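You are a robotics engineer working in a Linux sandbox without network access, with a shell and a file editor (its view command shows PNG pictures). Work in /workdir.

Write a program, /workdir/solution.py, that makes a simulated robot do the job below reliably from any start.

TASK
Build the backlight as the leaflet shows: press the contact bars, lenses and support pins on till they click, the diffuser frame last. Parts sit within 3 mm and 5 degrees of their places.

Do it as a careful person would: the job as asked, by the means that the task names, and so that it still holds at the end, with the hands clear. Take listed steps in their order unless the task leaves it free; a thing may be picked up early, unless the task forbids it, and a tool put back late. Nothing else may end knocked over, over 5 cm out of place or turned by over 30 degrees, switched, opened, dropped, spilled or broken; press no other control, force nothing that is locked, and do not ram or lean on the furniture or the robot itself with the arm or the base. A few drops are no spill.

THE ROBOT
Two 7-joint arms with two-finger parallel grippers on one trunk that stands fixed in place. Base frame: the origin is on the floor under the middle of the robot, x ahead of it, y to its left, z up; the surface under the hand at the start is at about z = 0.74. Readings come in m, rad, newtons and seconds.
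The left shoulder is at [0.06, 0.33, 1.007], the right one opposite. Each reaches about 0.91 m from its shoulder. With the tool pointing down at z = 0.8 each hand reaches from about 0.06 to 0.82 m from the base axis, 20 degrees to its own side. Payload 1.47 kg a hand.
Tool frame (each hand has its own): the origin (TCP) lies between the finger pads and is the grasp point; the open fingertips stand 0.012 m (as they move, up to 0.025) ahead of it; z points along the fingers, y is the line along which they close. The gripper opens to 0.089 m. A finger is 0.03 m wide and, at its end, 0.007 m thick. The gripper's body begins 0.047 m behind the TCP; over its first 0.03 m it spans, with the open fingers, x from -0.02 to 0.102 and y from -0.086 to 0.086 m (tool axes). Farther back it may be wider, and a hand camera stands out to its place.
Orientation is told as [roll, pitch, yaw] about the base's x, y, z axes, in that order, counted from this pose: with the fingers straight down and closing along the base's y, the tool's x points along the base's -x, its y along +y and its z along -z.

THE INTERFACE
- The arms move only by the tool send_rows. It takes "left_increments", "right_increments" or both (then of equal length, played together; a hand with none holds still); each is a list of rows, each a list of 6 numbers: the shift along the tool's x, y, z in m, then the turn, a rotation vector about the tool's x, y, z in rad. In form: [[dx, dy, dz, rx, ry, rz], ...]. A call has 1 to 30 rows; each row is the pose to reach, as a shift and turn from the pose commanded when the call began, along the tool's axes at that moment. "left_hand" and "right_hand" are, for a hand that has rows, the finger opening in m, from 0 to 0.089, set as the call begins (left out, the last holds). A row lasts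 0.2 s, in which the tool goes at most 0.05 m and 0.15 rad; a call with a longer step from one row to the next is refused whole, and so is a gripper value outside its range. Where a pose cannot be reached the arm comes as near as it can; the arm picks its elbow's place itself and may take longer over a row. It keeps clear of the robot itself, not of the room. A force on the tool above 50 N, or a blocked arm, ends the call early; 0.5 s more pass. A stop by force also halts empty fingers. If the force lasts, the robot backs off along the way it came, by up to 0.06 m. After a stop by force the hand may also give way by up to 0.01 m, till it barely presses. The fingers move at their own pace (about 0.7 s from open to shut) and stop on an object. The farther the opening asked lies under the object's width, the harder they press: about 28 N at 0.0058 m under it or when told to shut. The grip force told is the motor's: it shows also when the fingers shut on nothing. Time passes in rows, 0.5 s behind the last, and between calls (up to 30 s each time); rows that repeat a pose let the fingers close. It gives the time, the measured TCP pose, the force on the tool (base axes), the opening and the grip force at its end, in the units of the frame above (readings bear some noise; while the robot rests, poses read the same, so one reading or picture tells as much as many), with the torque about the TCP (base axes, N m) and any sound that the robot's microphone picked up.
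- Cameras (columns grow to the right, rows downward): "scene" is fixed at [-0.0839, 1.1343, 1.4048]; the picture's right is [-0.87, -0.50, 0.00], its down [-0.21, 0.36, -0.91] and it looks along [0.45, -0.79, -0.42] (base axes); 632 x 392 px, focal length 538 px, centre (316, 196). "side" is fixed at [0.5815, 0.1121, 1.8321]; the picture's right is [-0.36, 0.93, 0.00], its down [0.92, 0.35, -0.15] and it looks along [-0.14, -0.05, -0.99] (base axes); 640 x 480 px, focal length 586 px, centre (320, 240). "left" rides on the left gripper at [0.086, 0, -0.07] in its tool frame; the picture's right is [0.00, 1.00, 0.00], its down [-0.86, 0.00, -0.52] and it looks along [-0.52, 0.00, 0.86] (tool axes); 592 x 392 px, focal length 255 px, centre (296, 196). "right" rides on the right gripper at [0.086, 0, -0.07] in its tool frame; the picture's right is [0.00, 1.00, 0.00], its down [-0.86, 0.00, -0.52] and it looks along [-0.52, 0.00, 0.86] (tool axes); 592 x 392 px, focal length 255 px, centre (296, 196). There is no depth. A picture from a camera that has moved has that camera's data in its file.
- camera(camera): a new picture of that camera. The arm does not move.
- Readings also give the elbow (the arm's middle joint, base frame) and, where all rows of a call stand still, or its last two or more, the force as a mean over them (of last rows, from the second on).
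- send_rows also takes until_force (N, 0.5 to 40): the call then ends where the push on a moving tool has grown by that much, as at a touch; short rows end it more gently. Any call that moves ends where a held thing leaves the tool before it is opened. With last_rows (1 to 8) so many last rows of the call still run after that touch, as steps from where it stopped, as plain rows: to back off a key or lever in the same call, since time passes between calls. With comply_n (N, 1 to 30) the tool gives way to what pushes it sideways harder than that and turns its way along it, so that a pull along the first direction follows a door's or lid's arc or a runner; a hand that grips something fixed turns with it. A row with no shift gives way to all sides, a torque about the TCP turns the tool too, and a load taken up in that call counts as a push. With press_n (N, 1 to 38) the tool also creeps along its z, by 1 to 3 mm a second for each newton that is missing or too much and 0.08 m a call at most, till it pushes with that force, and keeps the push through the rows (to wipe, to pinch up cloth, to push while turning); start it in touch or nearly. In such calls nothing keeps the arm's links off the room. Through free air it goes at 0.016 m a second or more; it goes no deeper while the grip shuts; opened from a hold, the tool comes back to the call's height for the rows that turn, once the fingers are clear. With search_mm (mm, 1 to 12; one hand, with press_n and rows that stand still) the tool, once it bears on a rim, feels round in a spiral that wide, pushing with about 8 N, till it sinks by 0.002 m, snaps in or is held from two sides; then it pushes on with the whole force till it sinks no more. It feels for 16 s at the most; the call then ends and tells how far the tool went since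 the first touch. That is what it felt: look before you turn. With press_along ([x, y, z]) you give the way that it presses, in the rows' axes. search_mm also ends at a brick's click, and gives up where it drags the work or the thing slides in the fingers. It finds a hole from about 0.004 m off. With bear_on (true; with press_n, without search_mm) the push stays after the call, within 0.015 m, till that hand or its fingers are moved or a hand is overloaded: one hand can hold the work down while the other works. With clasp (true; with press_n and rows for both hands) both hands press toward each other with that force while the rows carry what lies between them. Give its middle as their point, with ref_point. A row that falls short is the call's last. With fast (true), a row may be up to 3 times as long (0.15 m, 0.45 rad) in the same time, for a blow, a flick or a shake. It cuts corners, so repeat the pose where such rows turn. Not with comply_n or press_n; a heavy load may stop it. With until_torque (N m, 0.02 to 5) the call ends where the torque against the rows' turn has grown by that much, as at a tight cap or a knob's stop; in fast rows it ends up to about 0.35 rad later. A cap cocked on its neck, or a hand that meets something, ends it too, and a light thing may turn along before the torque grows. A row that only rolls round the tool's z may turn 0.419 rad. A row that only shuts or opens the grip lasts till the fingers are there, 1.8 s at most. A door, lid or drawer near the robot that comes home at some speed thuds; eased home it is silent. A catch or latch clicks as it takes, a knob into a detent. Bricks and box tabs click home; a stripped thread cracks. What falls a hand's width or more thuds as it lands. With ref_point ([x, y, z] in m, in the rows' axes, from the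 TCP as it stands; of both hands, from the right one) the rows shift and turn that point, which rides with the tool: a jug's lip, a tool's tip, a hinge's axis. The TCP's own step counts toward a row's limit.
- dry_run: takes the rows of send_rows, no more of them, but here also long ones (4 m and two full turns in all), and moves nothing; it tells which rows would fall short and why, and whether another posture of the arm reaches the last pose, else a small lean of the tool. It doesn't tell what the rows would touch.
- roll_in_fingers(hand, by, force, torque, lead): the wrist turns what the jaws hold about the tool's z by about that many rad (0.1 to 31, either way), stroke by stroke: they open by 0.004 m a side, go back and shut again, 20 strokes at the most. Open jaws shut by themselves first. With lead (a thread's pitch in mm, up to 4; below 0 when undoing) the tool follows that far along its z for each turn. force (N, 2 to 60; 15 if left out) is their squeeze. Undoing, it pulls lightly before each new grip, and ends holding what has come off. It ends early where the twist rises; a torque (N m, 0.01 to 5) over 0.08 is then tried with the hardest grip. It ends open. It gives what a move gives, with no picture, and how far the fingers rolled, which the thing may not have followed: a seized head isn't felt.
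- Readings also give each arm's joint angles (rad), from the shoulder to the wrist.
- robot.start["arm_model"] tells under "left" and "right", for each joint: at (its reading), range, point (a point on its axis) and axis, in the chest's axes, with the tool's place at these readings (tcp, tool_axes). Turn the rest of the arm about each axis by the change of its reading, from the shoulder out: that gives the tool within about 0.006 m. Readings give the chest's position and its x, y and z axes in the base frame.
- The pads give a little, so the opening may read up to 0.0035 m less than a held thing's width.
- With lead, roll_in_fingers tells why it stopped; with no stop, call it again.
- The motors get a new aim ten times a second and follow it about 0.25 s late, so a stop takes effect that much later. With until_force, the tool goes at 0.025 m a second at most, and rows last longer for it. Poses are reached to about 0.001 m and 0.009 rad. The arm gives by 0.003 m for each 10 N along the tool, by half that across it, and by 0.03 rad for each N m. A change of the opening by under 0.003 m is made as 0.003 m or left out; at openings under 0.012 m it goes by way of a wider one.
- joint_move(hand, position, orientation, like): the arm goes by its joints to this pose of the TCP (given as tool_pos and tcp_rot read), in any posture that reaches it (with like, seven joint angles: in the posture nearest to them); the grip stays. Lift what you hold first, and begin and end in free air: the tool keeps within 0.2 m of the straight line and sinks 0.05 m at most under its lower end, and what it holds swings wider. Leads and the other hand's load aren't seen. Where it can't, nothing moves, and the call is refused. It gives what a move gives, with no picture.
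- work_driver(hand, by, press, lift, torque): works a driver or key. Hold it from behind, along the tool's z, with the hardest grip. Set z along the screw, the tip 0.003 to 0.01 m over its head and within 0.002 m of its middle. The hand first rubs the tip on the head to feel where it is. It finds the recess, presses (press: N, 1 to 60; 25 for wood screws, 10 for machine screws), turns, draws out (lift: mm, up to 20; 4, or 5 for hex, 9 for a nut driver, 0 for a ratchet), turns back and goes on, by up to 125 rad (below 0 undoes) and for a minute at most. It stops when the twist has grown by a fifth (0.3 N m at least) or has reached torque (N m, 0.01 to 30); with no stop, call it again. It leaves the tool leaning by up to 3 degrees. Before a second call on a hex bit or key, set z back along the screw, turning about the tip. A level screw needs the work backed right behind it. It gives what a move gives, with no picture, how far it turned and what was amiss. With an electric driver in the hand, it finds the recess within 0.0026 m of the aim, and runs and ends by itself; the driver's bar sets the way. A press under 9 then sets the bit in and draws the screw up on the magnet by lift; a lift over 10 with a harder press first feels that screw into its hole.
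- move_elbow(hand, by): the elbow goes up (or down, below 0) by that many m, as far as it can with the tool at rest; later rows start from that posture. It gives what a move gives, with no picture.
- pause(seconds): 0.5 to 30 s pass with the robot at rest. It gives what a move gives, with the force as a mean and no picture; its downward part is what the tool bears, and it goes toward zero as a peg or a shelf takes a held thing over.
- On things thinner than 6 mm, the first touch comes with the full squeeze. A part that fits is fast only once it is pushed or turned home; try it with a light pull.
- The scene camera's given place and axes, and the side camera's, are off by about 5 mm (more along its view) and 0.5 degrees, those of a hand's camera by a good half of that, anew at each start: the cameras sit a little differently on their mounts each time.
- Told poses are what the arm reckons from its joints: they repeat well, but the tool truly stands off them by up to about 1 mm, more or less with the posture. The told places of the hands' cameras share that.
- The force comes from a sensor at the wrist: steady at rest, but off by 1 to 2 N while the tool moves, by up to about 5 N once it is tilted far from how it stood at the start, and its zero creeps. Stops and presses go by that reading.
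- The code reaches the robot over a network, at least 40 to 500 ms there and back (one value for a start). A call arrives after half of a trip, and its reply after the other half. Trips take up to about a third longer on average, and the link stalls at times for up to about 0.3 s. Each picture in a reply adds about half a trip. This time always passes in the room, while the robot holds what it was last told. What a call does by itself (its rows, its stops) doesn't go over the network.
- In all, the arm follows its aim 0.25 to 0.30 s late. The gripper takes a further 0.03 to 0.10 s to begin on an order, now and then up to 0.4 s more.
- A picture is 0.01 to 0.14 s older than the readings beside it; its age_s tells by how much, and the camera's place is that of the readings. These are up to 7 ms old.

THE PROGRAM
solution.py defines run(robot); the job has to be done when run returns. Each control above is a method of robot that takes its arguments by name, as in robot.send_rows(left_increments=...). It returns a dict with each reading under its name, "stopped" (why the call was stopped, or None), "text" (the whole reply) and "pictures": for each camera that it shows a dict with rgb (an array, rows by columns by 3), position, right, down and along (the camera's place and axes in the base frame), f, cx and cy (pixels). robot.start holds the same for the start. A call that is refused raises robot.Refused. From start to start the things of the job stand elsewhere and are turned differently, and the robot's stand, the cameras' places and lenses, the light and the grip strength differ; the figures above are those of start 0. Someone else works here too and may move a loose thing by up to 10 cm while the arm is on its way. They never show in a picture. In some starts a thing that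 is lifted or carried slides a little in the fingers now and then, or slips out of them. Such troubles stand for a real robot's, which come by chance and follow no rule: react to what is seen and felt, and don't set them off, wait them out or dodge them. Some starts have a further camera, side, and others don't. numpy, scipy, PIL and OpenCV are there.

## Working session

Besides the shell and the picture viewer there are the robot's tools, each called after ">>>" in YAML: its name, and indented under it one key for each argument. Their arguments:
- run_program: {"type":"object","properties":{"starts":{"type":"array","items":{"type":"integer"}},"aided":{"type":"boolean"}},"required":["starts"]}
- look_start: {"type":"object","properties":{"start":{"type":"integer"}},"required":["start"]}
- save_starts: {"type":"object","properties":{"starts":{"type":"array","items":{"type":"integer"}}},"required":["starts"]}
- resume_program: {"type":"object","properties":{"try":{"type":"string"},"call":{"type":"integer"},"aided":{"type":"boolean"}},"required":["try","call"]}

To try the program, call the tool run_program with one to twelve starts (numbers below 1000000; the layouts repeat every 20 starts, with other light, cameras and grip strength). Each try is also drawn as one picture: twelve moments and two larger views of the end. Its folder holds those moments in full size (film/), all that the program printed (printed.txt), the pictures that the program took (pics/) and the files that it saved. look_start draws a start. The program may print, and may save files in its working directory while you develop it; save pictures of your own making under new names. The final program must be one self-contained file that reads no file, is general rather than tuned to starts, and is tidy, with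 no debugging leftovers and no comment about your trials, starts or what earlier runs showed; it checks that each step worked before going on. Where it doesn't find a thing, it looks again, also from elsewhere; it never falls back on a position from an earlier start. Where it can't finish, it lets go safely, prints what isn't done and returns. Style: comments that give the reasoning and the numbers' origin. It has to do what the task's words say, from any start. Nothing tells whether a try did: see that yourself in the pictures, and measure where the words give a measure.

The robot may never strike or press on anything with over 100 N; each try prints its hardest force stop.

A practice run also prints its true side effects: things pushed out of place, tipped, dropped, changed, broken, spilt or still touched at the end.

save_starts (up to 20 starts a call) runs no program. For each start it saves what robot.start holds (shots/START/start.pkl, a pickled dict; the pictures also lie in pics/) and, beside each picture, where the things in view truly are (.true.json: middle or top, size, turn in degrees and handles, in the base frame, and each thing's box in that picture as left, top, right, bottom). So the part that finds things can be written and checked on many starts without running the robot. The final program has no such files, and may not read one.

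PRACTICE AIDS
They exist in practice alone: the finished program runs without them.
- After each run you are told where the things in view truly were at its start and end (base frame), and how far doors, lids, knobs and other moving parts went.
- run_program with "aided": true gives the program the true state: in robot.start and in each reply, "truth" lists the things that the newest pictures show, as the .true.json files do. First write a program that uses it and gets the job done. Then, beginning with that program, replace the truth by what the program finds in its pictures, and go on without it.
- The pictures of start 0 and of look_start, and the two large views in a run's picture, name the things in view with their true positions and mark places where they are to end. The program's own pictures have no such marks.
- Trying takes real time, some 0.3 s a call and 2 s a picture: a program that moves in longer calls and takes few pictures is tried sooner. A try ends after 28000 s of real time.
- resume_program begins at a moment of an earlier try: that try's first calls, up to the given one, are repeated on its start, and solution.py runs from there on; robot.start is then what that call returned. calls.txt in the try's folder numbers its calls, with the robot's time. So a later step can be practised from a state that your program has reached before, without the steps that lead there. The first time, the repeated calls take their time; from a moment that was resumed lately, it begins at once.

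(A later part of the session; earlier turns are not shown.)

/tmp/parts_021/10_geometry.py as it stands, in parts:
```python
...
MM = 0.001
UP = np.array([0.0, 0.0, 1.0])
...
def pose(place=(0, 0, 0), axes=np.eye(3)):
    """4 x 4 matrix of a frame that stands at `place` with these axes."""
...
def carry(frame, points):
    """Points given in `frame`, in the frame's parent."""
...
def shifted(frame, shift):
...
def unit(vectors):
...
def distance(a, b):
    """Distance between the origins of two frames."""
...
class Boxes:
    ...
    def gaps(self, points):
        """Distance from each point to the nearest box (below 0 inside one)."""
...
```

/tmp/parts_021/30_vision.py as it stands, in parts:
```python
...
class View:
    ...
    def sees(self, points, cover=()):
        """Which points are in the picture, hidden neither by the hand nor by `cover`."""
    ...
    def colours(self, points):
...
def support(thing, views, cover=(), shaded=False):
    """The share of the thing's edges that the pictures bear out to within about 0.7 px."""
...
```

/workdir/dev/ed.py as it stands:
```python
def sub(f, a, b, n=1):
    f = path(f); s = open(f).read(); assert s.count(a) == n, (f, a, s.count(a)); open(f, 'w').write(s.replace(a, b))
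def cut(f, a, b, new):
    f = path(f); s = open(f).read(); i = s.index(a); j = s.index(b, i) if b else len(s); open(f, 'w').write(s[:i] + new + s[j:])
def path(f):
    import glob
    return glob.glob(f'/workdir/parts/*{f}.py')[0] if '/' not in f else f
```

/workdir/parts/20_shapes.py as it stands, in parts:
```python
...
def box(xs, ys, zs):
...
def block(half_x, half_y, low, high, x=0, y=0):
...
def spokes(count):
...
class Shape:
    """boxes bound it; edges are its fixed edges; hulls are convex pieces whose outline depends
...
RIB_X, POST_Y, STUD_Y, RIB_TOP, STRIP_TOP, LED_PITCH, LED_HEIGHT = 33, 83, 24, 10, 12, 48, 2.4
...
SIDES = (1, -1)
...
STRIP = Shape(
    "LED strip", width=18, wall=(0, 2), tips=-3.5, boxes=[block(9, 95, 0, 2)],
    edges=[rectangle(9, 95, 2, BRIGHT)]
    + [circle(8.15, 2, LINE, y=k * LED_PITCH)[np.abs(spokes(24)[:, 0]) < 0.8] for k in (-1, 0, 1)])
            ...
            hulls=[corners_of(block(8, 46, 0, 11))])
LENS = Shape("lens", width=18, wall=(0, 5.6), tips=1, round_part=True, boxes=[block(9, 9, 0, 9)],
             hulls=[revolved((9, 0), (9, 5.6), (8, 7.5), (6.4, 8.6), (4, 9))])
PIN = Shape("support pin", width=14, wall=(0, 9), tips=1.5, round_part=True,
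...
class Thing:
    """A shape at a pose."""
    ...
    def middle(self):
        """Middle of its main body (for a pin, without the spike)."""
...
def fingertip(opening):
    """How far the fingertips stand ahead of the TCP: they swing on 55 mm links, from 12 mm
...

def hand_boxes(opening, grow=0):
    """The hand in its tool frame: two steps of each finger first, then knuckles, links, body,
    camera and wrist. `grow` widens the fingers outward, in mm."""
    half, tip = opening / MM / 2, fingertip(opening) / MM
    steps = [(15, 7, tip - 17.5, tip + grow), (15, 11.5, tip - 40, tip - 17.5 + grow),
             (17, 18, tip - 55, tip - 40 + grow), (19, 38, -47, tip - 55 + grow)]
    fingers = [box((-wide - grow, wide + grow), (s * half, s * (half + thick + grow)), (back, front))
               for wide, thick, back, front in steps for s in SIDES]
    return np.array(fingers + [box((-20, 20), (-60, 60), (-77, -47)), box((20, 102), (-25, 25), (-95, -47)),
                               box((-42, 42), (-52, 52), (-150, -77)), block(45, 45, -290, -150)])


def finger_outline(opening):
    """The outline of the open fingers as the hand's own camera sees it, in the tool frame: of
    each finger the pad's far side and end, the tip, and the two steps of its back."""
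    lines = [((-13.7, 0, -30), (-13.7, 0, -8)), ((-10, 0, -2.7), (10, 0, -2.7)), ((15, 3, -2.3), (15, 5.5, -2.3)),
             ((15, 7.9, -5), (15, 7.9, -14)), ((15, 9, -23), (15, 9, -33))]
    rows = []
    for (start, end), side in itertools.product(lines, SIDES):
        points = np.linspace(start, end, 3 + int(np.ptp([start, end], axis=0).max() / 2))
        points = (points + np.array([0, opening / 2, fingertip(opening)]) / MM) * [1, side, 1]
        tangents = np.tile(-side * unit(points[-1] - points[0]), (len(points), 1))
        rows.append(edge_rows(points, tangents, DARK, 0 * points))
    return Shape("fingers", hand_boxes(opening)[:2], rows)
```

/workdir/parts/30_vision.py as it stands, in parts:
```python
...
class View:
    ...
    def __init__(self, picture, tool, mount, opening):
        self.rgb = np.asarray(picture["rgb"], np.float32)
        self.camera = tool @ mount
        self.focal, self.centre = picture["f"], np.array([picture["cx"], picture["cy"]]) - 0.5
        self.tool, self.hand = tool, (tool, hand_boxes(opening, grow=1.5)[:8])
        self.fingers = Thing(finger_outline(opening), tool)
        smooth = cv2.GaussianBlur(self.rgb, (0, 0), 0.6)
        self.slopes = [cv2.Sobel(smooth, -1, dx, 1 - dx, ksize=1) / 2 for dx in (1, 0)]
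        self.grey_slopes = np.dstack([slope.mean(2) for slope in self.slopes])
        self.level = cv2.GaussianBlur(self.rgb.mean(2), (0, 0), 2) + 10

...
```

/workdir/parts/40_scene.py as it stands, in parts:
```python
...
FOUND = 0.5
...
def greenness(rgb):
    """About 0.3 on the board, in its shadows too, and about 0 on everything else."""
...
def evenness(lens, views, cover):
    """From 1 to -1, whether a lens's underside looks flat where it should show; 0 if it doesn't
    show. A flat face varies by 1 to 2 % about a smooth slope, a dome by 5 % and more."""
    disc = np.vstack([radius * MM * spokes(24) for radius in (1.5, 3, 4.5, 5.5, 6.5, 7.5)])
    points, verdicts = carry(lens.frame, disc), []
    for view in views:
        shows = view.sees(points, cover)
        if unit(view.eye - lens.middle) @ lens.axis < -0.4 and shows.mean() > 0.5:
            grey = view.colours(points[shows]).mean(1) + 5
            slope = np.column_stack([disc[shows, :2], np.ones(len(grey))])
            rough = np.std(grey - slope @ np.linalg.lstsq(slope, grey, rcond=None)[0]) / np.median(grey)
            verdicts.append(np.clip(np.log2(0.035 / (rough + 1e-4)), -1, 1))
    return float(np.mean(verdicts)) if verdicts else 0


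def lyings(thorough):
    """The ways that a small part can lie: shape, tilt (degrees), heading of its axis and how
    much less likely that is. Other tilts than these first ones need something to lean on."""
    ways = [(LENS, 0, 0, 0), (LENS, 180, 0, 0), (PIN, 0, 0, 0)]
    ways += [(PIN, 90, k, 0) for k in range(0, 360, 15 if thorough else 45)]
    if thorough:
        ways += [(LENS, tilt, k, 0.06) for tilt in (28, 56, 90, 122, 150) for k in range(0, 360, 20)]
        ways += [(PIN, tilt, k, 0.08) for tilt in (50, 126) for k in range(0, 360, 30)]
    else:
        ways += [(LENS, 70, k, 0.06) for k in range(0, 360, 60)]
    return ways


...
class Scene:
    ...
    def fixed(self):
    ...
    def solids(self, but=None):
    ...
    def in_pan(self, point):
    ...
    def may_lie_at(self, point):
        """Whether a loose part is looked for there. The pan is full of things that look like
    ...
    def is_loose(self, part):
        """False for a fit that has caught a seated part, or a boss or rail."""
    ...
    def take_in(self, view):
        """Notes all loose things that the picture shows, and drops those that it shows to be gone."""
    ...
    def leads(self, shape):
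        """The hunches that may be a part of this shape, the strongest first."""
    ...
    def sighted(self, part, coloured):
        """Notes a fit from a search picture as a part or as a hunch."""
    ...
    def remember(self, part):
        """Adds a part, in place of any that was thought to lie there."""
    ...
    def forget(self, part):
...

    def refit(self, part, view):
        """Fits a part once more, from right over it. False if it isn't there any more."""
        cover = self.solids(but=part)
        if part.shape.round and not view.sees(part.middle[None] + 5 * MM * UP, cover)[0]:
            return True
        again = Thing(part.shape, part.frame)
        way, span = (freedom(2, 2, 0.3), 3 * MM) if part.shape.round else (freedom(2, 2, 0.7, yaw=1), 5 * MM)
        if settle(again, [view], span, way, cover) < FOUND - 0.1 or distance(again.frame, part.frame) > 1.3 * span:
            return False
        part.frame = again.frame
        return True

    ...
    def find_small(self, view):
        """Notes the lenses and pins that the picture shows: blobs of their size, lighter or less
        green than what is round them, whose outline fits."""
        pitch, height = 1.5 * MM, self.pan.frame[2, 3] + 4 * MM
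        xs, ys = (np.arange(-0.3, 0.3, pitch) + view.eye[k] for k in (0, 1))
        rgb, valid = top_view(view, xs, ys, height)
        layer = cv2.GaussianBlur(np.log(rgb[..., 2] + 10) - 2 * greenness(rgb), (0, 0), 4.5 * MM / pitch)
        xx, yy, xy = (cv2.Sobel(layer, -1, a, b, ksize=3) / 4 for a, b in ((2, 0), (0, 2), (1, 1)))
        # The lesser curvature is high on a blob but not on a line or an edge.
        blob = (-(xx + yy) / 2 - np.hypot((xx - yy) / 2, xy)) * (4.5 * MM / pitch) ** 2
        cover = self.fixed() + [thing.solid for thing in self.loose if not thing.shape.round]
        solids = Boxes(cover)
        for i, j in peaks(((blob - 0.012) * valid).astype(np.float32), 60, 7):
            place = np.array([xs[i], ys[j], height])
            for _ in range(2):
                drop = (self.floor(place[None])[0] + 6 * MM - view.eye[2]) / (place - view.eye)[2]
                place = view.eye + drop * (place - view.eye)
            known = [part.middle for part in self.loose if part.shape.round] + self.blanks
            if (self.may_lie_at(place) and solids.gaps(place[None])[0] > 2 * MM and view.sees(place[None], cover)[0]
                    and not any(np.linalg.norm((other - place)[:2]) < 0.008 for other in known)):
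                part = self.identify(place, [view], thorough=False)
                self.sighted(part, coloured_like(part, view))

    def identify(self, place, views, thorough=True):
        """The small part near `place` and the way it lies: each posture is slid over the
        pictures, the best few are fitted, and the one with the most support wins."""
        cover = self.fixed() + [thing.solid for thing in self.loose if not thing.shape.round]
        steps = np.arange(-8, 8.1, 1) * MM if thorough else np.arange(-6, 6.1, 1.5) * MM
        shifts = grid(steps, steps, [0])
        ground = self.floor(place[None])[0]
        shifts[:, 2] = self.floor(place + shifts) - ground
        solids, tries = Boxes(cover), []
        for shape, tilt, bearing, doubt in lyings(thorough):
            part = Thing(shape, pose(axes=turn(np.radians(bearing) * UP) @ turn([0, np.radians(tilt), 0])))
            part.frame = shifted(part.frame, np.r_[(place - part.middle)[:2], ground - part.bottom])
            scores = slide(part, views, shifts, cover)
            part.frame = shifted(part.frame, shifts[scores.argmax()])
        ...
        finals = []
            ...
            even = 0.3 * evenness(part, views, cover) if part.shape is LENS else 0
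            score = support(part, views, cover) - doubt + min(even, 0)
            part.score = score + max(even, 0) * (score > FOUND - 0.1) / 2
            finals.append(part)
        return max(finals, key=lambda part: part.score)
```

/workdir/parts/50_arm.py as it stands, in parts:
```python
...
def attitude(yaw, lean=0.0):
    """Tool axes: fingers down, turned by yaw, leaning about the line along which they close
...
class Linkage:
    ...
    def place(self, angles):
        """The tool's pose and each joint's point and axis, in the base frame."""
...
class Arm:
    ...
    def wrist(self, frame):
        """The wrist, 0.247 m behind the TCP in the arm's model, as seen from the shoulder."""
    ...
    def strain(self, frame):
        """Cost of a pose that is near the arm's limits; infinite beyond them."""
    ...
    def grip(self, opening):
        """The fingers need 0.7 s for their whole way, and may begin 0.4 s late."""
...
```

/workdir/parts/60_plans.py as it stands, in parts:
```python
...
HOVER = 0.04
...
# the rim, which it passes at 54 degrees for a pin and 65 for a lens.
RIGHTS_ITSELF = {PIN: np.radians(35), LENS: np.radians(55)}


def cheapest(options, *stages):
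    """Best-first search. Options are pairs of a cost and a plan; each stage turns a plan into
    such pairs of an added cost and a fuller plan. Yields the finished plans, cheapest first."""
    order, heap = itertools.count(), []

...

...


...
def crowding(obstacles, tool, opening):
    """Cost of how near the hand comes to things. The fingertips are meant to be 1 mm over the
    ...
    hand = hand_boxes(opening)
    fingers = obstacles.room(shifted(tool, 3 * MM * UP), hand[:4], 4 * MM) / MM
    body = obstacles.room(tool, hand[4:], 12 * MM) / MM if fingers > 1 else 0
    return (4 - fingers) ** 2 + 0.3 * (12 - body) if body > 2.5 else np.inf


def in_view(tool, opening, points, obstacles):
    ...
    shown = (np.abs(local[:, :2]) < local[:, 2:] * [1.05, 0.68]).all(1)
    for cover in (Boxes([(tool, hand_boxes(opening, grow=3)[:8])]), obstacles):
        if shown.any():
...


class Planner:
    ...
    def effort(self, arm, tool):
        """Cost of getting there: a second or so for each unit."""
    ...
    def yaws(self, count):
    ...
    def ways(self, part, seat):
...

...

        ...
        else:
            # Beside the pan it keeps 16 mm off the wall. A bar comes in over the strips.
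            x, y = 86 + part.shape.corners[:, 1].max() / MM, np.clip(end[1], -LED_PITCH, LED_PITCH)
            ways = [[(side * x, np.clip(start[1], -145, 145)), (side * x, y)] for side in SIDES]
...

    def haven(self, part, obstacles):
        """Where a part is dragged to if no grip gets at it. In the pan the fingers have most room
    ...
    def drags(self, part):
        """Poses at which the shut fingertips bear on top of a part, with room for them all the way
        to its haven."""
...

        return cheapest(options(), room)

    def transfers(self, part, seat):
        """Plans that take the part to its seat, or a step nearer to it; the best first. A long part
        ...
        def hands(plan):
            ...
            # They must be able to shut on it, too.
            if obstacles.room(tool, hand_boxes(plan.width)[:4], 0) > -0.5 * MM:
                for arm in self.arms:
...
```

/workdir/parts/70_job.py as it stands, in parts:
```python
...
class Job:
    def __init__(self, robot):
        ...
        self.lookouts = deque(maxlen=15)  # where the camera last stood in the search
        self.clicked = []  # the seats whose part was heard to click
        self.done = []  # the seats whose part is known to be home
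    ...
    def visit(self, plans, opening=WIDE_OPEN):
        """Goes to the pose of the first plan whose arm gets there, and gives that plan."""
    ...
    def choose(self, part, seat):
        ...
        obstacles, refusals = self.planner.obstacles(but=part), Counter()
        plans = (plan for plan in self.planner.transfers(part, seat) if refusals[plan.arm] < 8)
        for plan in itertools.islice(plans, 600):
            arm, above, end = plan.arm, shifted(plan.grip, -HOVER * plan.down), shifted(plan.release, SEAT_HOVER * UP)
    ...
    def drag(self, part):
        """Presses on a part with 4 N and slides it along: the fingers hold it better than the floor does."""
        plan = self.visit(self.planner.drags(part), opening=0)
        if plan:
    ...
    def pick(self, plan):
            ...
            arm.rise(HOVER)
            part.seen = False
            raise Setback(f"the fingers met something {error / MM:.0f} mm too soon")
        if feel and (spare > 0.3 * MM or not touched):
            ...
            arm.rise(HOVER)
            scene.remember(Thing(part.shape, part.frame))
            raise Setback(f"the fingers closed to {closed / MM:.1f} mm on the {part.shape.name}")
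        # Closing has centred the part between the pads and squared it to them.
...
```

```bash
cd /workdir
grep -n "hand_boxes(.*)\[\|hand\[" parts/*.py; cat > /tmp/e4.py <<'E'
exec(open('/workdir/dev/ed.py').read())
cut('shapes', 'def hand_boxes(opening, grow=0):', 'def finger_outline', '''def hand_boxes(opening, grow=0):
    """The hand in its tool frame; `grow` widens the fingers outward, in mm. From 8 mm behind its
    tip a finger has a round boss on its back (felt out on a wall: 15 mm wide and thick). Then
    come the two steps of its plate, its knuckle and link, and the body, camera and wrist."""
    half, tip = opening / MM / 2, fingertip(opening) / MM
    steps = [(4.5, 15.5, tip - 40, tip - 8), (7.7, 15.5, tip - 40, tip - 11),
             (15, 7, tip - 17.5, tip + grow), (15, 11.5, tip - 40, tip - 17.5 + grow),
             (17, 18, tip - 55, tip - 40 + grow), (19, 38, -47, tip - 55 + grow)]
    fingers = [box((-wide - grow, wide + grow), (s * half, s * (half + thick + grow)), (back, front))
               for wide, thick, back, front in steps for s in SIDES]
    return np.array(fingers + [box((-20, 20), (-60, 60), (-77, -47)), box((20, 102), (-25, 25), (-95, -47)),
                               box((-42, 42), (-52, 52), (-150, -77)), block(45, 45, -290, -150)])


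# Which of these boxes are the fingers, which the rest, and which show in the hand's pictures.
FINGERS, BODY, IN_SIGHT = slice(8), slice(8, None), slice(4, 12)


''')
sub('shapes', 'Shape("fingers", hand_boxes(opening)[:2], rows)', 'Shape("fingers", hand_boxes(opening)[FINGERS], rows)')
sub('vision', 'hand_boxes(opening, grow=1.5)[:8]', 'hand_boxes(opening, grow=1.5)[IN_SIGHT]')
sub('plans', 'hand_boxes(opening, grow=3)[:8]', 'hand_boxes(opening, grow=3)[IN_SIGHT]')
sub('plans', 'hand[:4], 4 * MM', 'hand[FINGERS], 4 * MM')
sub('plans', 'hand[4:], 12 * MM', 'hand[BODY], 12 * MM')
sub('plans', 'hand_boxes(plan.width)[:4]', 'hand_boxes(plan.width)[FINGERS]')
sub('shapes', 'round_part=True, boxes=[block(9, 9, 0, 9)],', '''round_part=True,
             boxes=[block(7, 7, 0, 9), block(9, 4.5, 0, 7), block(4.5, 9, 0, 7)],''')
cut('plans', '''        """Poses at which the shut fingertips bear''', '''        return cheapest(options(), room)

    def transfers''', '''        """Poses at which one fingertip of the hand, open by DRAG_OPENING, bears on top of a part,
        with room for both fingers all the way to its haven."""
        obstacles = self.obstacles(but=part)
        shift = (self.haven(part, obstacles) - part.middle) * [1, 1, 0]
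        corners = carry(part.frame, part.shape.corners)
        top = corners[corners[:, 2] > corners[:, 2].max() - MM].mean(0) + LED_HEIGHT * MM * UP * (part.shape is STRIP)

        def options():
            for arm, yaw, side, x, y in itertools.product(self.arms, self.yaws(24), SIDES, (0, 6, -6, 12, -12), (0, 2, -2)):
                axes = attitude(yaw)
                spot = np.array([x * MM, side * (DRAG_OPENING / 2 + (3.5 + y) * MM), fingertip(DRAG_OPENING)])
                tool = pose(top - axes @ spot, axes)
                # The part lags behind, and stays longest under a finger that goes along its width.
                cost = 30 * abs(unit(shift) @ axes[:, 1]) * part.shape.round + x * (unit(shift) @ axes[:, 0]) / -3 + abs(y)
                yield (cost + abs(x) / 3 + self.effort(arm, tool) + arm.strain(shifted(tool, shift)),
                       SimpleNamespace(arm=arm, tool=shifted(tool, HOVER * UP), touch=tool, shift=shift))

        def room(plan):
            yield max(crowding(obstacles, shifted(plan.touch, k * shift), DRAG_OPENING) for k in np.linspace(0, 1, 5)), plan

''')
sub('plans', '''RIGHTS_ITSELF = {''', '''RIGHTS_ITSELF = {''')
sub('plans', '''

def cheapest(''', '''
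# A part is dragged with one finger; this far open, the other one is outside the pan's wall.
DRAG_OPENING = 0.03


def cheapest(''')
sub('plans', 'np.clip(end[1], -LED_PITCH, LED_PITCH)', 'np.clip(end[1], -36, 36)')
sub('plans', '# Beside the pan it keeps 16 mm off the wall. A bar comes in over the strips.', '# Beside the pan it keeps 16 mm off the wall, and it comes in well between the bars.')
sub('job', 'self.visit(self.planner.drags(part), opening=0)', 'self.visit(self.planner.drags(part), DRAG_OPENING)')
sub('job', '''        plans = (plan for plan in self.planner.transfers(part, seat) if refusals[plan.arm] < 8)
''', '''        plans = (plan for plan in self.planner.transfers(part, seat) if refusals[plan.arm] < 8 and not any(
            distance(plan.grip, grip) < 6 * MM and plan.grip[:3, 0] @ grip[:3, 0] > 0.98 for grip in self.misses))
''')
sub('job', '''        self.clicked = []  #''', '''        self.misses = deque(maxlen=8)  # grips that didn't get their part
        self.clicked = []  #''')
sub('job', '''            part.seen = False
''', '''            self.misses.append(grip)
''')
sub('job', '''            scene.remember(Thing(part.shape, part.frame))
''', '''            self.misses.append(grip)
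            scene.remember(Thing(part.shape, part.frame))
''')
sub('job', '''        for view in views:
            scene.take_in(view)
        if found is None''', '''        for view in views:
            scene.take_in(view)
        scene.sift(views)
        if found is None''')
sub('scene', '''    def refit(self, part, view):''', '''    def sift(self, views):
        """Weighs the hunches of small parts afresh that show in these close views: two of them
        together aren't easily fooled."""
        for hunch in self.leads(LENS)[:12] if len(views) > 1 else ():
            if all(np.linalg.norm(hunch.middle - view.eye) < 0.22
                   and view.sees(hunch.middle[None] + 4 * MM * UP, self.fixed())[0] for view in views):
                self.forget(hunch)
                part = self.identify(hunch.middle, views)
                if part.score > FOUND and self.is_loose(part) and not self.is_known(part.middle):
                    self.remember(part)
                elif part.score > FOUND - 0.1:
                    self.sighted(part, None)

    def is_known(self, place):
        """Whether a small part is known to lie there, or a close look has shown that none does."""
        known = [part.middle for part in self.loose if part.shape.round] + self.blanks
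        return any(np.linalg.norm((other - place)[:2]) < 0.008 for other in known)

    def refit(self, part, view):''')
sub('scene', '''            known = [part.middle for part in self.loose if part.shape.round] + self.blanks
            if (self.may_lie_at(place) and solids.gaps(place[None])[0] > 2 * MM and view.sees(place[None], cover)[0]
                    and not any(np.linalg.norm((other - place)[:2]) < 0.008 for other in known)):''', '''            if (self.may_lie_at(place) and solids.gaps(place[None])[0] > 2 * MM and view.sees(place[None], cover)[0]
                    and not self.is_known(place)):''')
sub('scene', '''            score = support(part, views, cover) - doubt + min(even, 0)
''', '''            score = support(part, views, cover) - doubt + min(even, 0)
            if self.in_pan(place):
                score += 0.12 * tint(part, views, cover) * (1 if part.shape is LENS else -0.5)
''')
sub('scene', '''def lyings(thorough):''', '''def tint(part, views, cover):
    """From 1 to -1, whether a small part in the pan has a lens's pale blue: that is 0.04 greener
    than the pan's grey and white, which differ by 0.015 among themselves."""
    verdicts = []
    for view in views:
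        top, around = (points[view.sees(points, cover)] for points in (
            part.middle + (np.vstack([1.5 * spokes(8), 4.5 * spokes(12)]) + 2 * UP) * MM,
            part.middle + (15 * spokes(24) + 6 * UP) * MM))
        if len(top) > 5 and len(around) > 5:
            contrast = np.median(greenness(view.colours(top))) - np.median(greenness(view.colours(around)))
            verdicts.append(np.clip(contrast / 0.017 - 1, -1, 1))
    return float(np.mean(verdicts)) if verdicts else 0


def lyings(thorough):''')
E
python /tmp/e4.py
(python dev/t35.py 6 "[(LENS,0,0),(LENS,180,0)]" > /tmp/a.txt 2>&1 &  python dev/t35.py 10 "[(PIN,90,0),(PIN,90,90),(PIN,0,0)]" > /tmp/b.txt 2>&1; wait); cat /tmp/a.txt /tmp/b.txt
```

```text
parts/20_shapes.py:231:    return Shape("fingers", hand_boxes(opening)[:2], rows)
parts/30_vision.py:23:        self.tool, self.hand = tool, (tool, hand_boxes(opening, grow=1.5)[:8])
parts/60_plans.py:39:    fingers = obstacles.room(shifted(tool, 3 * MM * UP), hand[:4], 4 * MM) / MM
parts/60_plans.py:40:    body = obstacles.room(tool, hand[4:], 12 * MM) / MM if fingers > 1 else 0
parts/60_plans.py:50:    for cover in (Boxes([(tool, hand_boxes(opening, grow=3)[:8])]), obstacles):
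parts/60_plans.py:367:            if obstacles.room(tool, hand_boxes(plan.width)[:4], 0) > -0.5 * MM:
lens 0 0
      -84 -80 -58 -55 -51 -33 -15 -10   0  10  15  33  51  55  58  80  84
   0    e   e   e   e   e   e   e   e   e   e   e   .   e   e   e   e   e
  12    e   e   e   e   e   e   e   .   .   .   e   .   X   X   X   e   e
  24    e   e   e   e   e   e   .   .   .   .   .   e   X   X   X   e   e
  45    e   e   e   e   e   e   e   e   e   e   e   e   e   e   e   e   e
  62    e   e   X   X   X   e   X   X   e   X   X   e   X   X   X   e   e
  80    e   e   e   e   e   .   .   .   .   .   .   .   e   e   e   e   e
 102    .   .   X   X   X   .   X   X   X   X   X   .   X   X   X   .   .
 108    .   .   X   X   X   X   X   X   X   X   X   X   X   X   X   .   .
69.3709614276886
lens 180 0
      -84 -80 -58 -55 -51 -33 -15 -10   0  10  15  33  51  55  58  80  84
   0    r   r   e   e   e   r   r   r   e   r   r   .   e   e   e   r   r
  12    r   r   e   e   e   r   e   .   .   .   e   .   X   X   e   r   r
  24    r   r   e   e   e   r   .   .   .   .   .   r   X   e   e   r   r
  45    r   r   e   e   e   r   e   e   r   e   e   r   e   e   e   r   r
  62    r   r   e   X   X   r   e   e   r   e   e   r   X   X   e   r   r
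  80    r   e   e   e   .   .   .   .   .   .   .   .   .   e   e   r   r
 102    .   .   X   X   X   X   X   X   X   X   X   X   X   X   X   .   .
 108    .   .   X   X   X   X   X   X   X   X   X   X   X   X   X   .   .
96.02467966079712
support pin 90 0
      -84 -80 -58 -55 -51 -33 -15 -10   0  10  15  33  51  55  58  80  84
   0    e   e   e   e   .   .   e   e   e   e   .   .   e   .   e   t   t
  12    e   e   X   X   .   .   e   .   .   .   .   .   X   .   e   t   t
  24    e   e   X   X   .   e   .   .   .   .   .   e   X   .   e   t   t
  45    e   e   e   e   .   .   e   e   e   e   .   .   e   .   e   t   t
  62    e   e   X   X   .   e   X   X   e   X   .   e   X   .   e   t   t
  80    e   e   X   X   .   .   .   .   .   .   .   .   X   .   X   t   t
 102    e   .   X   X   X   X   X   X   X   X   X   X   X   .   X   .   t
 108    .   .   X   X   X   X   X   X   X   X   X   X   X   .   X   .   t
95.87297463417053
support pin 90 90
      -84 -80 -58 -55 -51 -33 -15 -10   0  10  15  33  51  55  58  80  84
   0    e   e   X   e   e   .   e   e   t   e   e   .   e   e   X   e   e
  12    e   e   X   X   X   .   e   e   e   e   e   .   X   X   X   e   e
  24    e   e   X   X   X   t   e   .   .   .   e   t   X   X   X   e   e
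  45    e   e   X   X   X   .   e   e   t   e   e   .   X   X   X   e   e
  62    e   e   X   X   X   .   X   X   e   X   X   .   X   X   X   e   e
  80    e   e   X   X   .   .   .   .   .   .   .   .   .   X   X   e   e
 102    .   .   X   X   X   .   X   X   X   X   X   .   X   X   X   .   .
 108    .   .   X   X   X   X   X   X   X   X   X   X   X   X   X   .   .
113.49168515205383
support pin 0 0
      -84 -80 -58 -55 -51 -33 -15 -10   0  10  15  33  51  55  58  80  84
   0    e   e   e   e   e   .   e   e   e   e   e   .   e   e   e   e   e
  12    e   e   e   e   X   .   e   .   .   .   e   .   X   X   e   e   e
  24    e   e   e   e   X   e   e   .   .   .   e   e   X   e   e   e   e
  45    e   e   e   e   e   .   e   e   e   e   e   .   e   e   e   e   e
  62    e   e   X   X   X   .   X   X   e   X   X   .   X   X   X   e   e
  80    e   e   X   X   .   .   .   .   .   .   .   .   .   X   X   e   e
 102    e   .   X   X   X   X   X   X   X   X   X   X   X   X   X   .   e
 108    .   .   X   X   X   X   X   X   X   X   X   X   X   X   X   .   .
82.32720232009888
```

```bash
cd /workdir; wc -l parts/*; cat dev/build.sh; ls runs | tail -8; cat dev/lg.sh
```

```text
    21 parts/00_head.py
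   137 parts/10_geometry.py
   238 parts/20_shapes.py
   221 parts/30_vision.py
   565 parts/40_scene.py
   326 parts/50_arm.py
   393 parts/60_plans.py
   509 parts/70_job.py
  2410 total
#!/bin/bash
cd /workdir; cat parts/*.py > solution.py
[ "$1" = final ] || cat dev/tail.py $2 >> solution.py
python -c "import ast;ast.parse(open('solution.py').read())" && wc -l solution.py
020_start119
021_start121
021_start122
021_start127
021_start130
022_start141
022_start146
023_start142
#!/bin/bash
# lg.sh run pattern [width]
grep -E "$2" /workdir/runs/$1*/log.txt -h | cut -c1-${3:-200}
```

```bash
cd /workdir; cat parts/00_head* parts/10_geometry* parts/20_shapes*
```

```text
"""Builds the backlight of the leaflet: LED strips, contact bars, lenses, pins, frame.

Every place comes from the hand cameras: a model of a thing's edges is fitted to the pictures.
The pan and the strips first serve as a target to calibrate those cameras. For each seat the
program then finds a loose part, looks at it closely, plans a grip that clears everything
near, measures how the part sits in the fingers, lowers it by touch and presses till it
clicks. A part that lies on its side or back is first stood up on a free patch of the board.

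Lengths are metres, but the sizes in the shapes are millimetres. These sizes were measured on
the parts in calibrated pictures; those of the hand are from the robot's description.
"""
import heapq
import itertools
import re
from collections import Counter, deque
from types import SimpleNamespace

import cv2
import numpy as np
from scipy.spatial import ConvexHull
from scipy.spatial.transform import Rotation


# ---------------------------------------------------------------- geometry

MM = 0.001
UP = np.array([0.0, 0.0, 1.0])


def turn(vector):
    """Rotation matrix of a rotation vector."""
    return cv2.Rodrigues(np.array(vector, float))[0]


def rotation_vector(axes):
    return Rotation.from_matrix(axes).as_rotvec()


def pose(place=(0, 0, 0), axes=np.eye(3)):
    """4 x 4 matrix of a frame that stands at `place` with these axes."""
    frame = np.eye(4)
    frame[:3, :3], frame[:3, 3] = axes, place
    return frame


def carry(frame, points):
    """Points given in `frame`, in the frame's parent."""
    return np.asarray(points) @ frame[:3, :3].T + frame[:3, 3]


def inverse(frame):
    return pose(-frame[:3, :3].T @ frame[:3, 3], frame[:3, :3].T)


def shifted(frame, shift):
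    return pose(frame[:3, 3] + shift, frame[:3, :3])


def pivot(point, vector):
    """The motion that turns everything about this point."""
    return pose(point, turn(vector)) @ pose(-point)


def twisted(frame, twist):
    """The frame shifted by twist[:3] and turned about its own origin by twist[3:]."""
    return pose(frame[:3, 3] + twist[:3], turn(twist[3:]) @ frame[:3, :3])


def twist_between(start, end):
    """The twist that takes one frame to another."""
    return np.r_[end[:3, 3] - start[:3, 3], rotation_vector(end[:3, :3] @ start[:3, :3].T)]


def unit(vectors):
    vectors = np.asarray(vectors, float)
    return vectors / np.maximum(np.linalg.norm(vectors, axis=-1, keepdims=True), 1e-12)


def angle_between(a, b):
    return float(np.arccos(np.clip(unit(a) @ unit(b), -1, 1)))


def swing(start, end):
    """Rotation vector of the shortest turn that takes one direction to another."""
    axis = np.cross(start, end)
    if np.linalg.norm(axis) < 1e-9:
        axis = np.cross(start, [0.6, 0.8, 0.0])
    return unit(axis) * angle_between(start, end)


def heading(vector):
    return float(np.arctan2(vector[1], vector[0]))


def distance(a, b):
    """Distance between the origins of two frames."""
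    return float(np.linalg.norm(a[:3, 3] - b[:3, 3]))


def grid(*ranges):
    """All combinations of the given coordinates, one a row."""
    return np.stack(np.meshgrid(*ranges, indexing="ij"), -1).reshape(-1, len(ranges))


class Boxes:
    """Oriented boxes: what hides things from a camera and what a hand must miss."""

    def __init__(self, groups):
        """groups: pairs of a frame and its boxes, each box [low corner, high corner]."""
        groups = [(frame, boxes) for frame, boxes in groups if len(boxes)]
        self.axes = np.concatenate([np.tile(f[:3, :3], (len(b), 1, 1)) for f, b in groups])
        self.middles = np.concatenate([carry(f, b.mean(1)) for f, b in groups])
        self.halves = np.concatenate([(b[:, 1] - b[:, 0]) / 2 for _, b in groups])

    def _local(self, points):
        return (points[None] - self.middles[:, None]) @ self.axes

    def _gaps(self, points):
        beyond = np.abs(self._local(points)) - self.halves[:, None]
        return np.linalg.norm(np.maximum(beyond, 0), axis=2) + np.minimum(beyond.max(2), 0)

    def gaps(self, points):
        """Distance from each point to the nearest box (below 0 inside one)."""
        return self._gaps(points).min(0)

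    def room(self, frame, boxes, enough):
        """Least gap to the given boxes of a frame, `enough` at most. The gap of two boxes is the
        widest one along the 15 axes that can part them."""
        other = Boxes([(frame, boxes)])
        mine, theirs = np.nonzero(self._gaps(other.middles) < np.linalg.norm(other.halves, axis=1) + enough)
        if not len(mine):
            return enough
        a, b = self.axes[mine].transpose(0, 2, 1), other.axes[theirs].transpose(0, 2, 1)
        ways = np.concatenate([a, b, unit(np.cross(a[:, :, None], b[:, None]).reshape(-1, 9, 3))], 1)
        gaps = (np.abs(ways @ (self.middles[mine] - other.middles[theirs])[..., None])
                - np.abs(ways @ self.axes[mine]) @ self.halves[mine, :, None]
                - np.abs(ways @ other.axes[theirs]) @ other.halves[theirs, :, None])
        return min(enough, float(gaps.max(1).min()))

    def _entries(self, starts, ends):
        """For each ray: the share of its length after which it enters a box; infinite if it doesn't."""
        start = self._local(starts)
        run = self._local(ends) - start
        run[np.abs(run) < 1e-9] = 1e-9
        low = (-self.halves[:, None] - start) / run
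        high = (self.halves[:, None] - start) / run
        enter, leave = np.minimum(low, high).max(2), np.maximum(low, high).min(2)
        return np.where((enter < leave) & (leave > 0), enter, np.inf).min(0)

    def hide(self, eye, points):
        """For each point: does a box stand between it and the eye?"""
        # The last 1.5 mm of a ray don't count, or a thing would hide its own edges.
        return self._entries(eye[None], points + 1.5 * MM * unit(eye - points)) < 1

    def tops(self, points):
        """Height of the highest box at each point's place."""
        feet = points * [1, 1, 0]
        return 2 * (1 - np.minimum(self._entries(feet + 2 * UP, feet), 1))


# ---------------------------------------------------------------- shapes

# How an edge looks: its inner side is brighter or darker, it is a thin dark line, or it is
# any change of colour (a part between the fingers is in their shadow).
BRIGHT, DARK, LINE, ANY = 1, -1, 2, 0


def box(xs, ys, zs):
    return np.array([sorted(xs), sorted(ys), sorted(zs)], float).T * MM


def block(half_x, half_y, low, high, x=0, y=0):
    return box((x - half_x, x + half_x), (y - half_y, y + half_y), (low, high))


def walls(half_x, half_y, thick, low, high):
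    """The four sides of an open box."""
    return ([box((s * half_x, s * (half_x - thick)), (-half_y, half_y), (low, high)) for s in (1, -1)]
            + [box((-half_x, half_x), (s * half_y, s * (half_y - thick)), (low, high)) for s in (1, -1)])


def edge_rows(points, tangents, look, facing):
    """Edge samples: point, tangent (inner side on its left), the direction that the camera has
    to be in for the edge to show (zero: any) and its look."""
    return np.column_stack([points * MM, tangents, facing, np.full(len(points), look)])


def wall_facing(tangents, side):
    """side 1: the edge shows with the wall outside it; -1: with the wall inside it; 0: always."""
    return side * np.cross(tangents, UP) - 0.1 * abs(side) * UP


def rectangle(half_x, half_y, z, look, side=0, x=0, y=0, pitch=5):
    corners = np.array([[1, -1], [1, 1], [-1, 1], [-1, -1], [1, -1]]) * [half_x, half_y] + [x, y]
    rows = []
    for a, b in zip(corners, corners[1:]):
        count = max(2, int(np.linalg.norm(b - a) / pitch))
        share = (np.arange(count)[:, None] + 1) / (count + 1)
        tangents = np.tile(np.r_[unit(b - a), 0], (count, 1))
        points = np.column_stack([a + share * (b - a), np.full(count, z)])
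        rows.append(edge_rows(points, tangents, look, wall_facing(tangents, side)))
    return np.vstack(rows)


def spokes(count):
    angles = (np.arange(count) + 0.5) * 2 * np.pi / count
    return np.column_stack([np.cos(angles), np.sin(angles), np.zeros(count)])


def circle(radius, z, look, side=0, x=0, y=0, count=24):
    tangents = np.cross(UP, spokes(count))
    return edge_rows(radius * spokes(count) + [x, y, z], tangents, look, wall_facing(tangents, side))


def revolved(*profile):
    """Corner points of a convex round body from its (radius, height) profile."""
    return np.vstack([radius * spokes(32) + [0, 0, z] for radius, z in profile]) * MM


def corners_of(one_box):
    return grid(*one_box.T)


class Shape:
    """boxes bound it; edges are its fixed edges; hulls are convex pieces whose outline depends
    on the view. A loose part is gripped across its x axis: there it is `width` thick and has a
    straight wall between the heights `wall`. The fingertips may come down to the height `tips`
    without meeting what lies round its seat."""

    def __init__(self, name, boxes, edges=(), hulls=(), look=ANY, width=0, wall=(0, 0), tips=0, round_part=False):
        self.name, self.boxes, self.hulls, self.look = name, np.array(boxes), hulls, look
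        self.edges = np.vstack(edges) if len(edges) else np.zeros((0, 10))
        self.width, self.wall, self.tips, self.round = width * MM, np.array(wall) * MM, tips * MM, round_part
        self.corners = np.vstack(hulls if round_part else [corners_of(one) for one in self.boxes])


# The pan's frame: origin under its middle on the board, x away from the robot, y along it.
RIB_X, POST_Y, STUD_Y, RIB_TOP, STRIP_TOP, LED_PITCH, LED_HEIGHT = 33, 83, 24, 10, 12, 48, 2.4
RAIL_Y, RAIL_XS, RAIL_TOP = 66.5, (-185, -100), 9
BOARD_XS, BOARD_YS, TABLE_TOP = (-205, 115), (-380, 420), -10
SIDES = (1, -1)

PAN = Shape(
    "pan",
    boxes=walls(70, 120, 2.5, 0, 28) + [block(70, 120, 0, 3)]
    + [block(6, 93, 0, RIB_TOP, x=s * RIB_X) for s in SIDES]
    + [block(7.5, 7.5, 0, RIB_TOP, y=s * STUD_Y) for s in SIDES]
    + [block(2, 2, 0, 15, y=s * STUD_Y) for s in SIDES]
    + [block(1.7, 1.7, 0, 23, s * RIB_X, t * POST_Y) for s in SIDES for t in SIDES],
    edges=[rectangle(70, 120, 28, BRIGHT), rectangle(67.5, 117.5, 28, DARK, side=-1)]
    + [rectangle(6, 93, RIB_TOP, BRIGHT, side=1, x=s * RIB_X) for s in SIDES]
    + [circle(7.5, RIB_TOP, BRIGHT, side=1, y=s * STUD_Y) for s in SIDES])

# What is fixed round the pan, in its frame: table, board, the board's two back walls, the
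# brackets of the pan's nest and the rails that the strips come on.
BENCH = Shape(
    "bench",
    boxes=[block(900, 900, -60, TABLE_TOP), box(BOARD_XS, BOARD_YS, (TABLE_TOP, 0)),
           box((107, 115), (-380, -200), (TABLE_TOP, 42)), box((107, 115), (240, 420), (TABLE_TOP, 42))]
    + [box((s * 70, s * 78), (t * 106, t * 128), (0, 8)) for s in SIDES for t in SIDES]
    + [box((s * 56, s * 78), (t * 120, t * 128), (0, 8)) for s in SIDES for t in SIDES]
    + [box(RAIL_XS, (s * RAIL_Y - 3, s * RAIL_Y + 3), (0, RAIL_TOP)) for s in SIDES])

# The room's wall stands 0.26 m to the right of the board; hand and elbow stay 5 cm off it.
ROOM = np.array([box((-900, 900), (-900, -590), (-100, 900))])

# The leaflet's frame: origin in the middle of its lower edge, z out of the page, x up the page.
LEAFLET = Shape("leaflet", boxes=[box((0, 315), (-210, 210), (-200, 0))],
                edges=[rectangle(157, 210, 0, BRIGHT, x=157, pitch=8)])
LEAFLET_SLOPE, LEAFLET_LIP = np.radians(55.7), -3

# A loose part's frame: origin in the middle of its underside, z up when it stands upright.
STRIP = Shape(
    "LED strip", width=18, wall=(0, 2), tips=-3.5, boxes=[block(9, 95, 0, 2)],
    edges=[rectangle(9, 95, 2, BRIGHT)]
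    + [circle(8.15, 2, LINE, y=k * LED_PITCH)[np.abs(spokes(24)[:, 0]) < 0.8] for k in (-1, 0, 1)])
BAR = Shape("contact bar", width=16, wall=(0, 11), tips=1.5, boxes=[block(8, 46, 0, 11)],
            hulls=[corners_of(block(8, 46, 0, 11))])
LENS = Shape("lens", width=18, wall=(0, 5.6), tips=1, round_part=True,
             boxes=[block(7, 7, 0, 9), block(9, 4.5, 0, 7), block(4.5, 9, 0, 7)],
             hulls=[revolved((9, 0), (9, 5.6), (8, 7.5), (6.4, 8.6), (4, 9))])
PIN = Shape("support pin", width=14, wall=(0, 9), tips=1.5, round_part=True,
            boxes=[block(7, 7, 0, 9), block(3, 3, 9, 17.6)],
            hulls=[revolved((7, 0), (7, 9)), revolved((3.5, 9), (0.7, 17.6))])
DIFFUSER_TOP = 10.5
FRAME = Shape(
    "diffuser frame", width=8, wall=(11, 22), tips=12.5,
    boxes=walls(74, 124, 7.6, 0, 22) + [block(66, 116, 8, DIFFUSER_TOP)],
    edges=[rectangle(74, 124, 22, DARK, side=-1), rectangle(74, 124, 0, DARK, side=1),
           rectangle(66.4, 116.4, 22, BRIGHT, side=1), rectangle(66.4, 116.4, DIFFUSER_TOP, BRIGHT, side=-1)])

# Edges that show while a flat face (given by its normal) is turned to the camera: the crease at
# its rim and, on a bar, the copper stripe and the holes.
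FACES = {PIN: [(circle(7, 9, ANY, side=1, count=32), UP), (circle(7, 0, ANY, side=1, count=32), -UP)],
         LENS: [(circle(9, 0, ANY, side=1, count=40), -UP)],
         BAR: [(rectangle(8, 46, 11, ANY, side=1, pitch=3), UP), (rectangle(8, 46, 0, ANY, side=1, pitch=3), -UP),
               (rectangle(2.2, 22.2, 11, BRIGHT, pitch=3), UP)]
         + [(circle(2.6, 11, DARK, y=s * RIB_X, count=12), UP) for s in SIDES]}
# A lens on its back shows little but its underside: its upright wall is as dark as the board.
LENS_UNDERSIDE = circle(9, 0, BRIGHT, count=40) * [1, 1, 1, -1, -1, -1, 1, 1, 1, 1]


class Thing:
    """A shape at a pose."""

    def __init__(self, shape, frame):
        self.shape, self.frame = shape, frame
        self.seen = False  # whether it has been looked at closely, or only sighted
        self.fresh = False  # whether the robot has just put it there
        self.trouble = 0  # how often no grip was found for it
        self.score = 0  # how well it fitted the picture

    @property
    def middle(self):
        """Middle of its main body (for a pin, without the spike)."""
        return carry(self.frame, self.shape.boxes[0].mean(0) * UP)

    @property
    def axis(self):
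        return self.frame[:3, 2]

    @property
    def bottom(self):
        return float(carry(self.frame, self.shape.corners)[:, 2].min())

    @property
    def tilt(self):
        return angle_between(self.axis, UP)

    @property
    def upper(self):
        """Normal of a long part's upper face. A bar can rest on any of its four long faces."""
        side = self.frame[:3, 0]
        return max([self.axis, side, -self.axis, -side][:4 if self.shape is BAR else 1], key=lambda face: face[2])

    @property
    def solid(self):
        return self.frame, self.shape.boxes

    def spine(self, short=0):
        """Points along a long part's middle line, up to `short` from its ends."""
        return self.middle + np.outer(np.linspace(-1, 1, 31), self.frame[:3, 1]) * (self.shape.corners[:, 1].max() - short)

    def turned(self, vector):
        """A copy that is turned about its middle."""
        return Thing(self.shape, pivot(self.middle, vector) @ self.frame)


def seat(shape, x, y, z, yaw=0):
    return Thing(shape, pose(np.array([x, y, z]) * MM, turn(np.radians(yaw) * UP)))


# The seats in the pan's frame, in the order of the leaflet's steps.
SEATS = ([seat(STRIP, s * RIB_X, 0, RIB_TOP) for s in SIDES]
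         + [seat(BAR, 0, s * POST_Y, STRIP_TOP, yaw=90) for s in SIDES]
         + [seat(LENS, s * RIB_X, k * LED_PITCH, STRIP_TOP) for s in SIDES for k in (1, 0, -1)]
         + [seat(PIN, 0, s * STUD_Y, RIB_TOP) for s in SIDES]
         + [seat(FRAME, 0, 0, 20)])


def fingertip(opening):
    """How far the fingertips stand ahead of the TCP: they swing on 55 mm links, from 12 mm
    when open to 25.2 mm at an opening of 18.4 mm."""
    return (25.2 - 55 + np.sqrt(55 ** 2 - (opening / MM / 2 - 9.2) ** 2)) * MM


def hand_boxes(opening, grow=0):
    """The hand in its tool frame; `grow` widens the fingers outward, in mm. From 8 mm behind its
    tip a finger has a round boss on its back (felt out on a wall: 15 mm wide and thick). Then
    come the two steps of its plate, its knuckle and link, and the body, camera and wrist."""
    half, tip = opening / MM / 2, fingertip(opening) / MM
    steps = [(4.5, 15.5, tip - 40, tip - 8), (7.7, 15.5, tip - 40, tip - 11),
             (15, 7, tip - 17.5, tip + grow), (15, 11.5, tip - 40, tip - 17.5 + grow),
             (17, 18, tip - 55, tip - 40 + grow), (19, 38, -47, tip - 55 + grow)]
    fingers = [box((-wide - grow, wide + grow), (s * half, s * (half + thick + grow)), (back, front))
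               for wide, thick, back, front in steps for s in SIDES]
    return np.array(fingers + [box((-20, 20), (-60, 60), (-77, -47)), box((20, 102), (-25, 25), (-95, -47)),
                               box((-42, 42), (-52, 52), (-150, -77)), block(45, 45, -290, -150)])


# Which of these boxes are the fingers, which the rest, and which show in the hand's pictures.
FINGERS, BODY, IN_SIGHT = slice(8), slice(8, None), slice(4, 12)


def finger_outline(opening):
    """The outline of the open fingers as the hand's own camera sees it, in the tool frame: of
    each finger the pad's far side and end, the tip, and the two steps of its back."""
    lines = [((-13.7, 0, -30), (-13.7, 0, -8)), ((-10, 0, -2.7), (10, 0, -2.7)), ((15, 3, -2.3), (15, 5.5, -2.3)),
             ((15, 7.9, -5), (15, 7.9, -14)), ((15, 9, -23), (15, 9, -33))]
    rows = []
    for (start, end), side in itertools.product(lines, SIDES):
        points = np.linspace(start, end, 3 + int(np.ptp([start, end], axis=0).max() / 2))
        points = (points + np.array([0, opening / 2, fingertip(opening)]) / MM) * [1, side, 1]
        tangents = np.tile(-side * unit(points[-1] - points[0]), (len(points), 1))
        rows.append(edge_rows(points, tangents, DARK, 0 * points))
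    return Shape("fingers", hand_boxes(opening)[FINGERS], rows)
```

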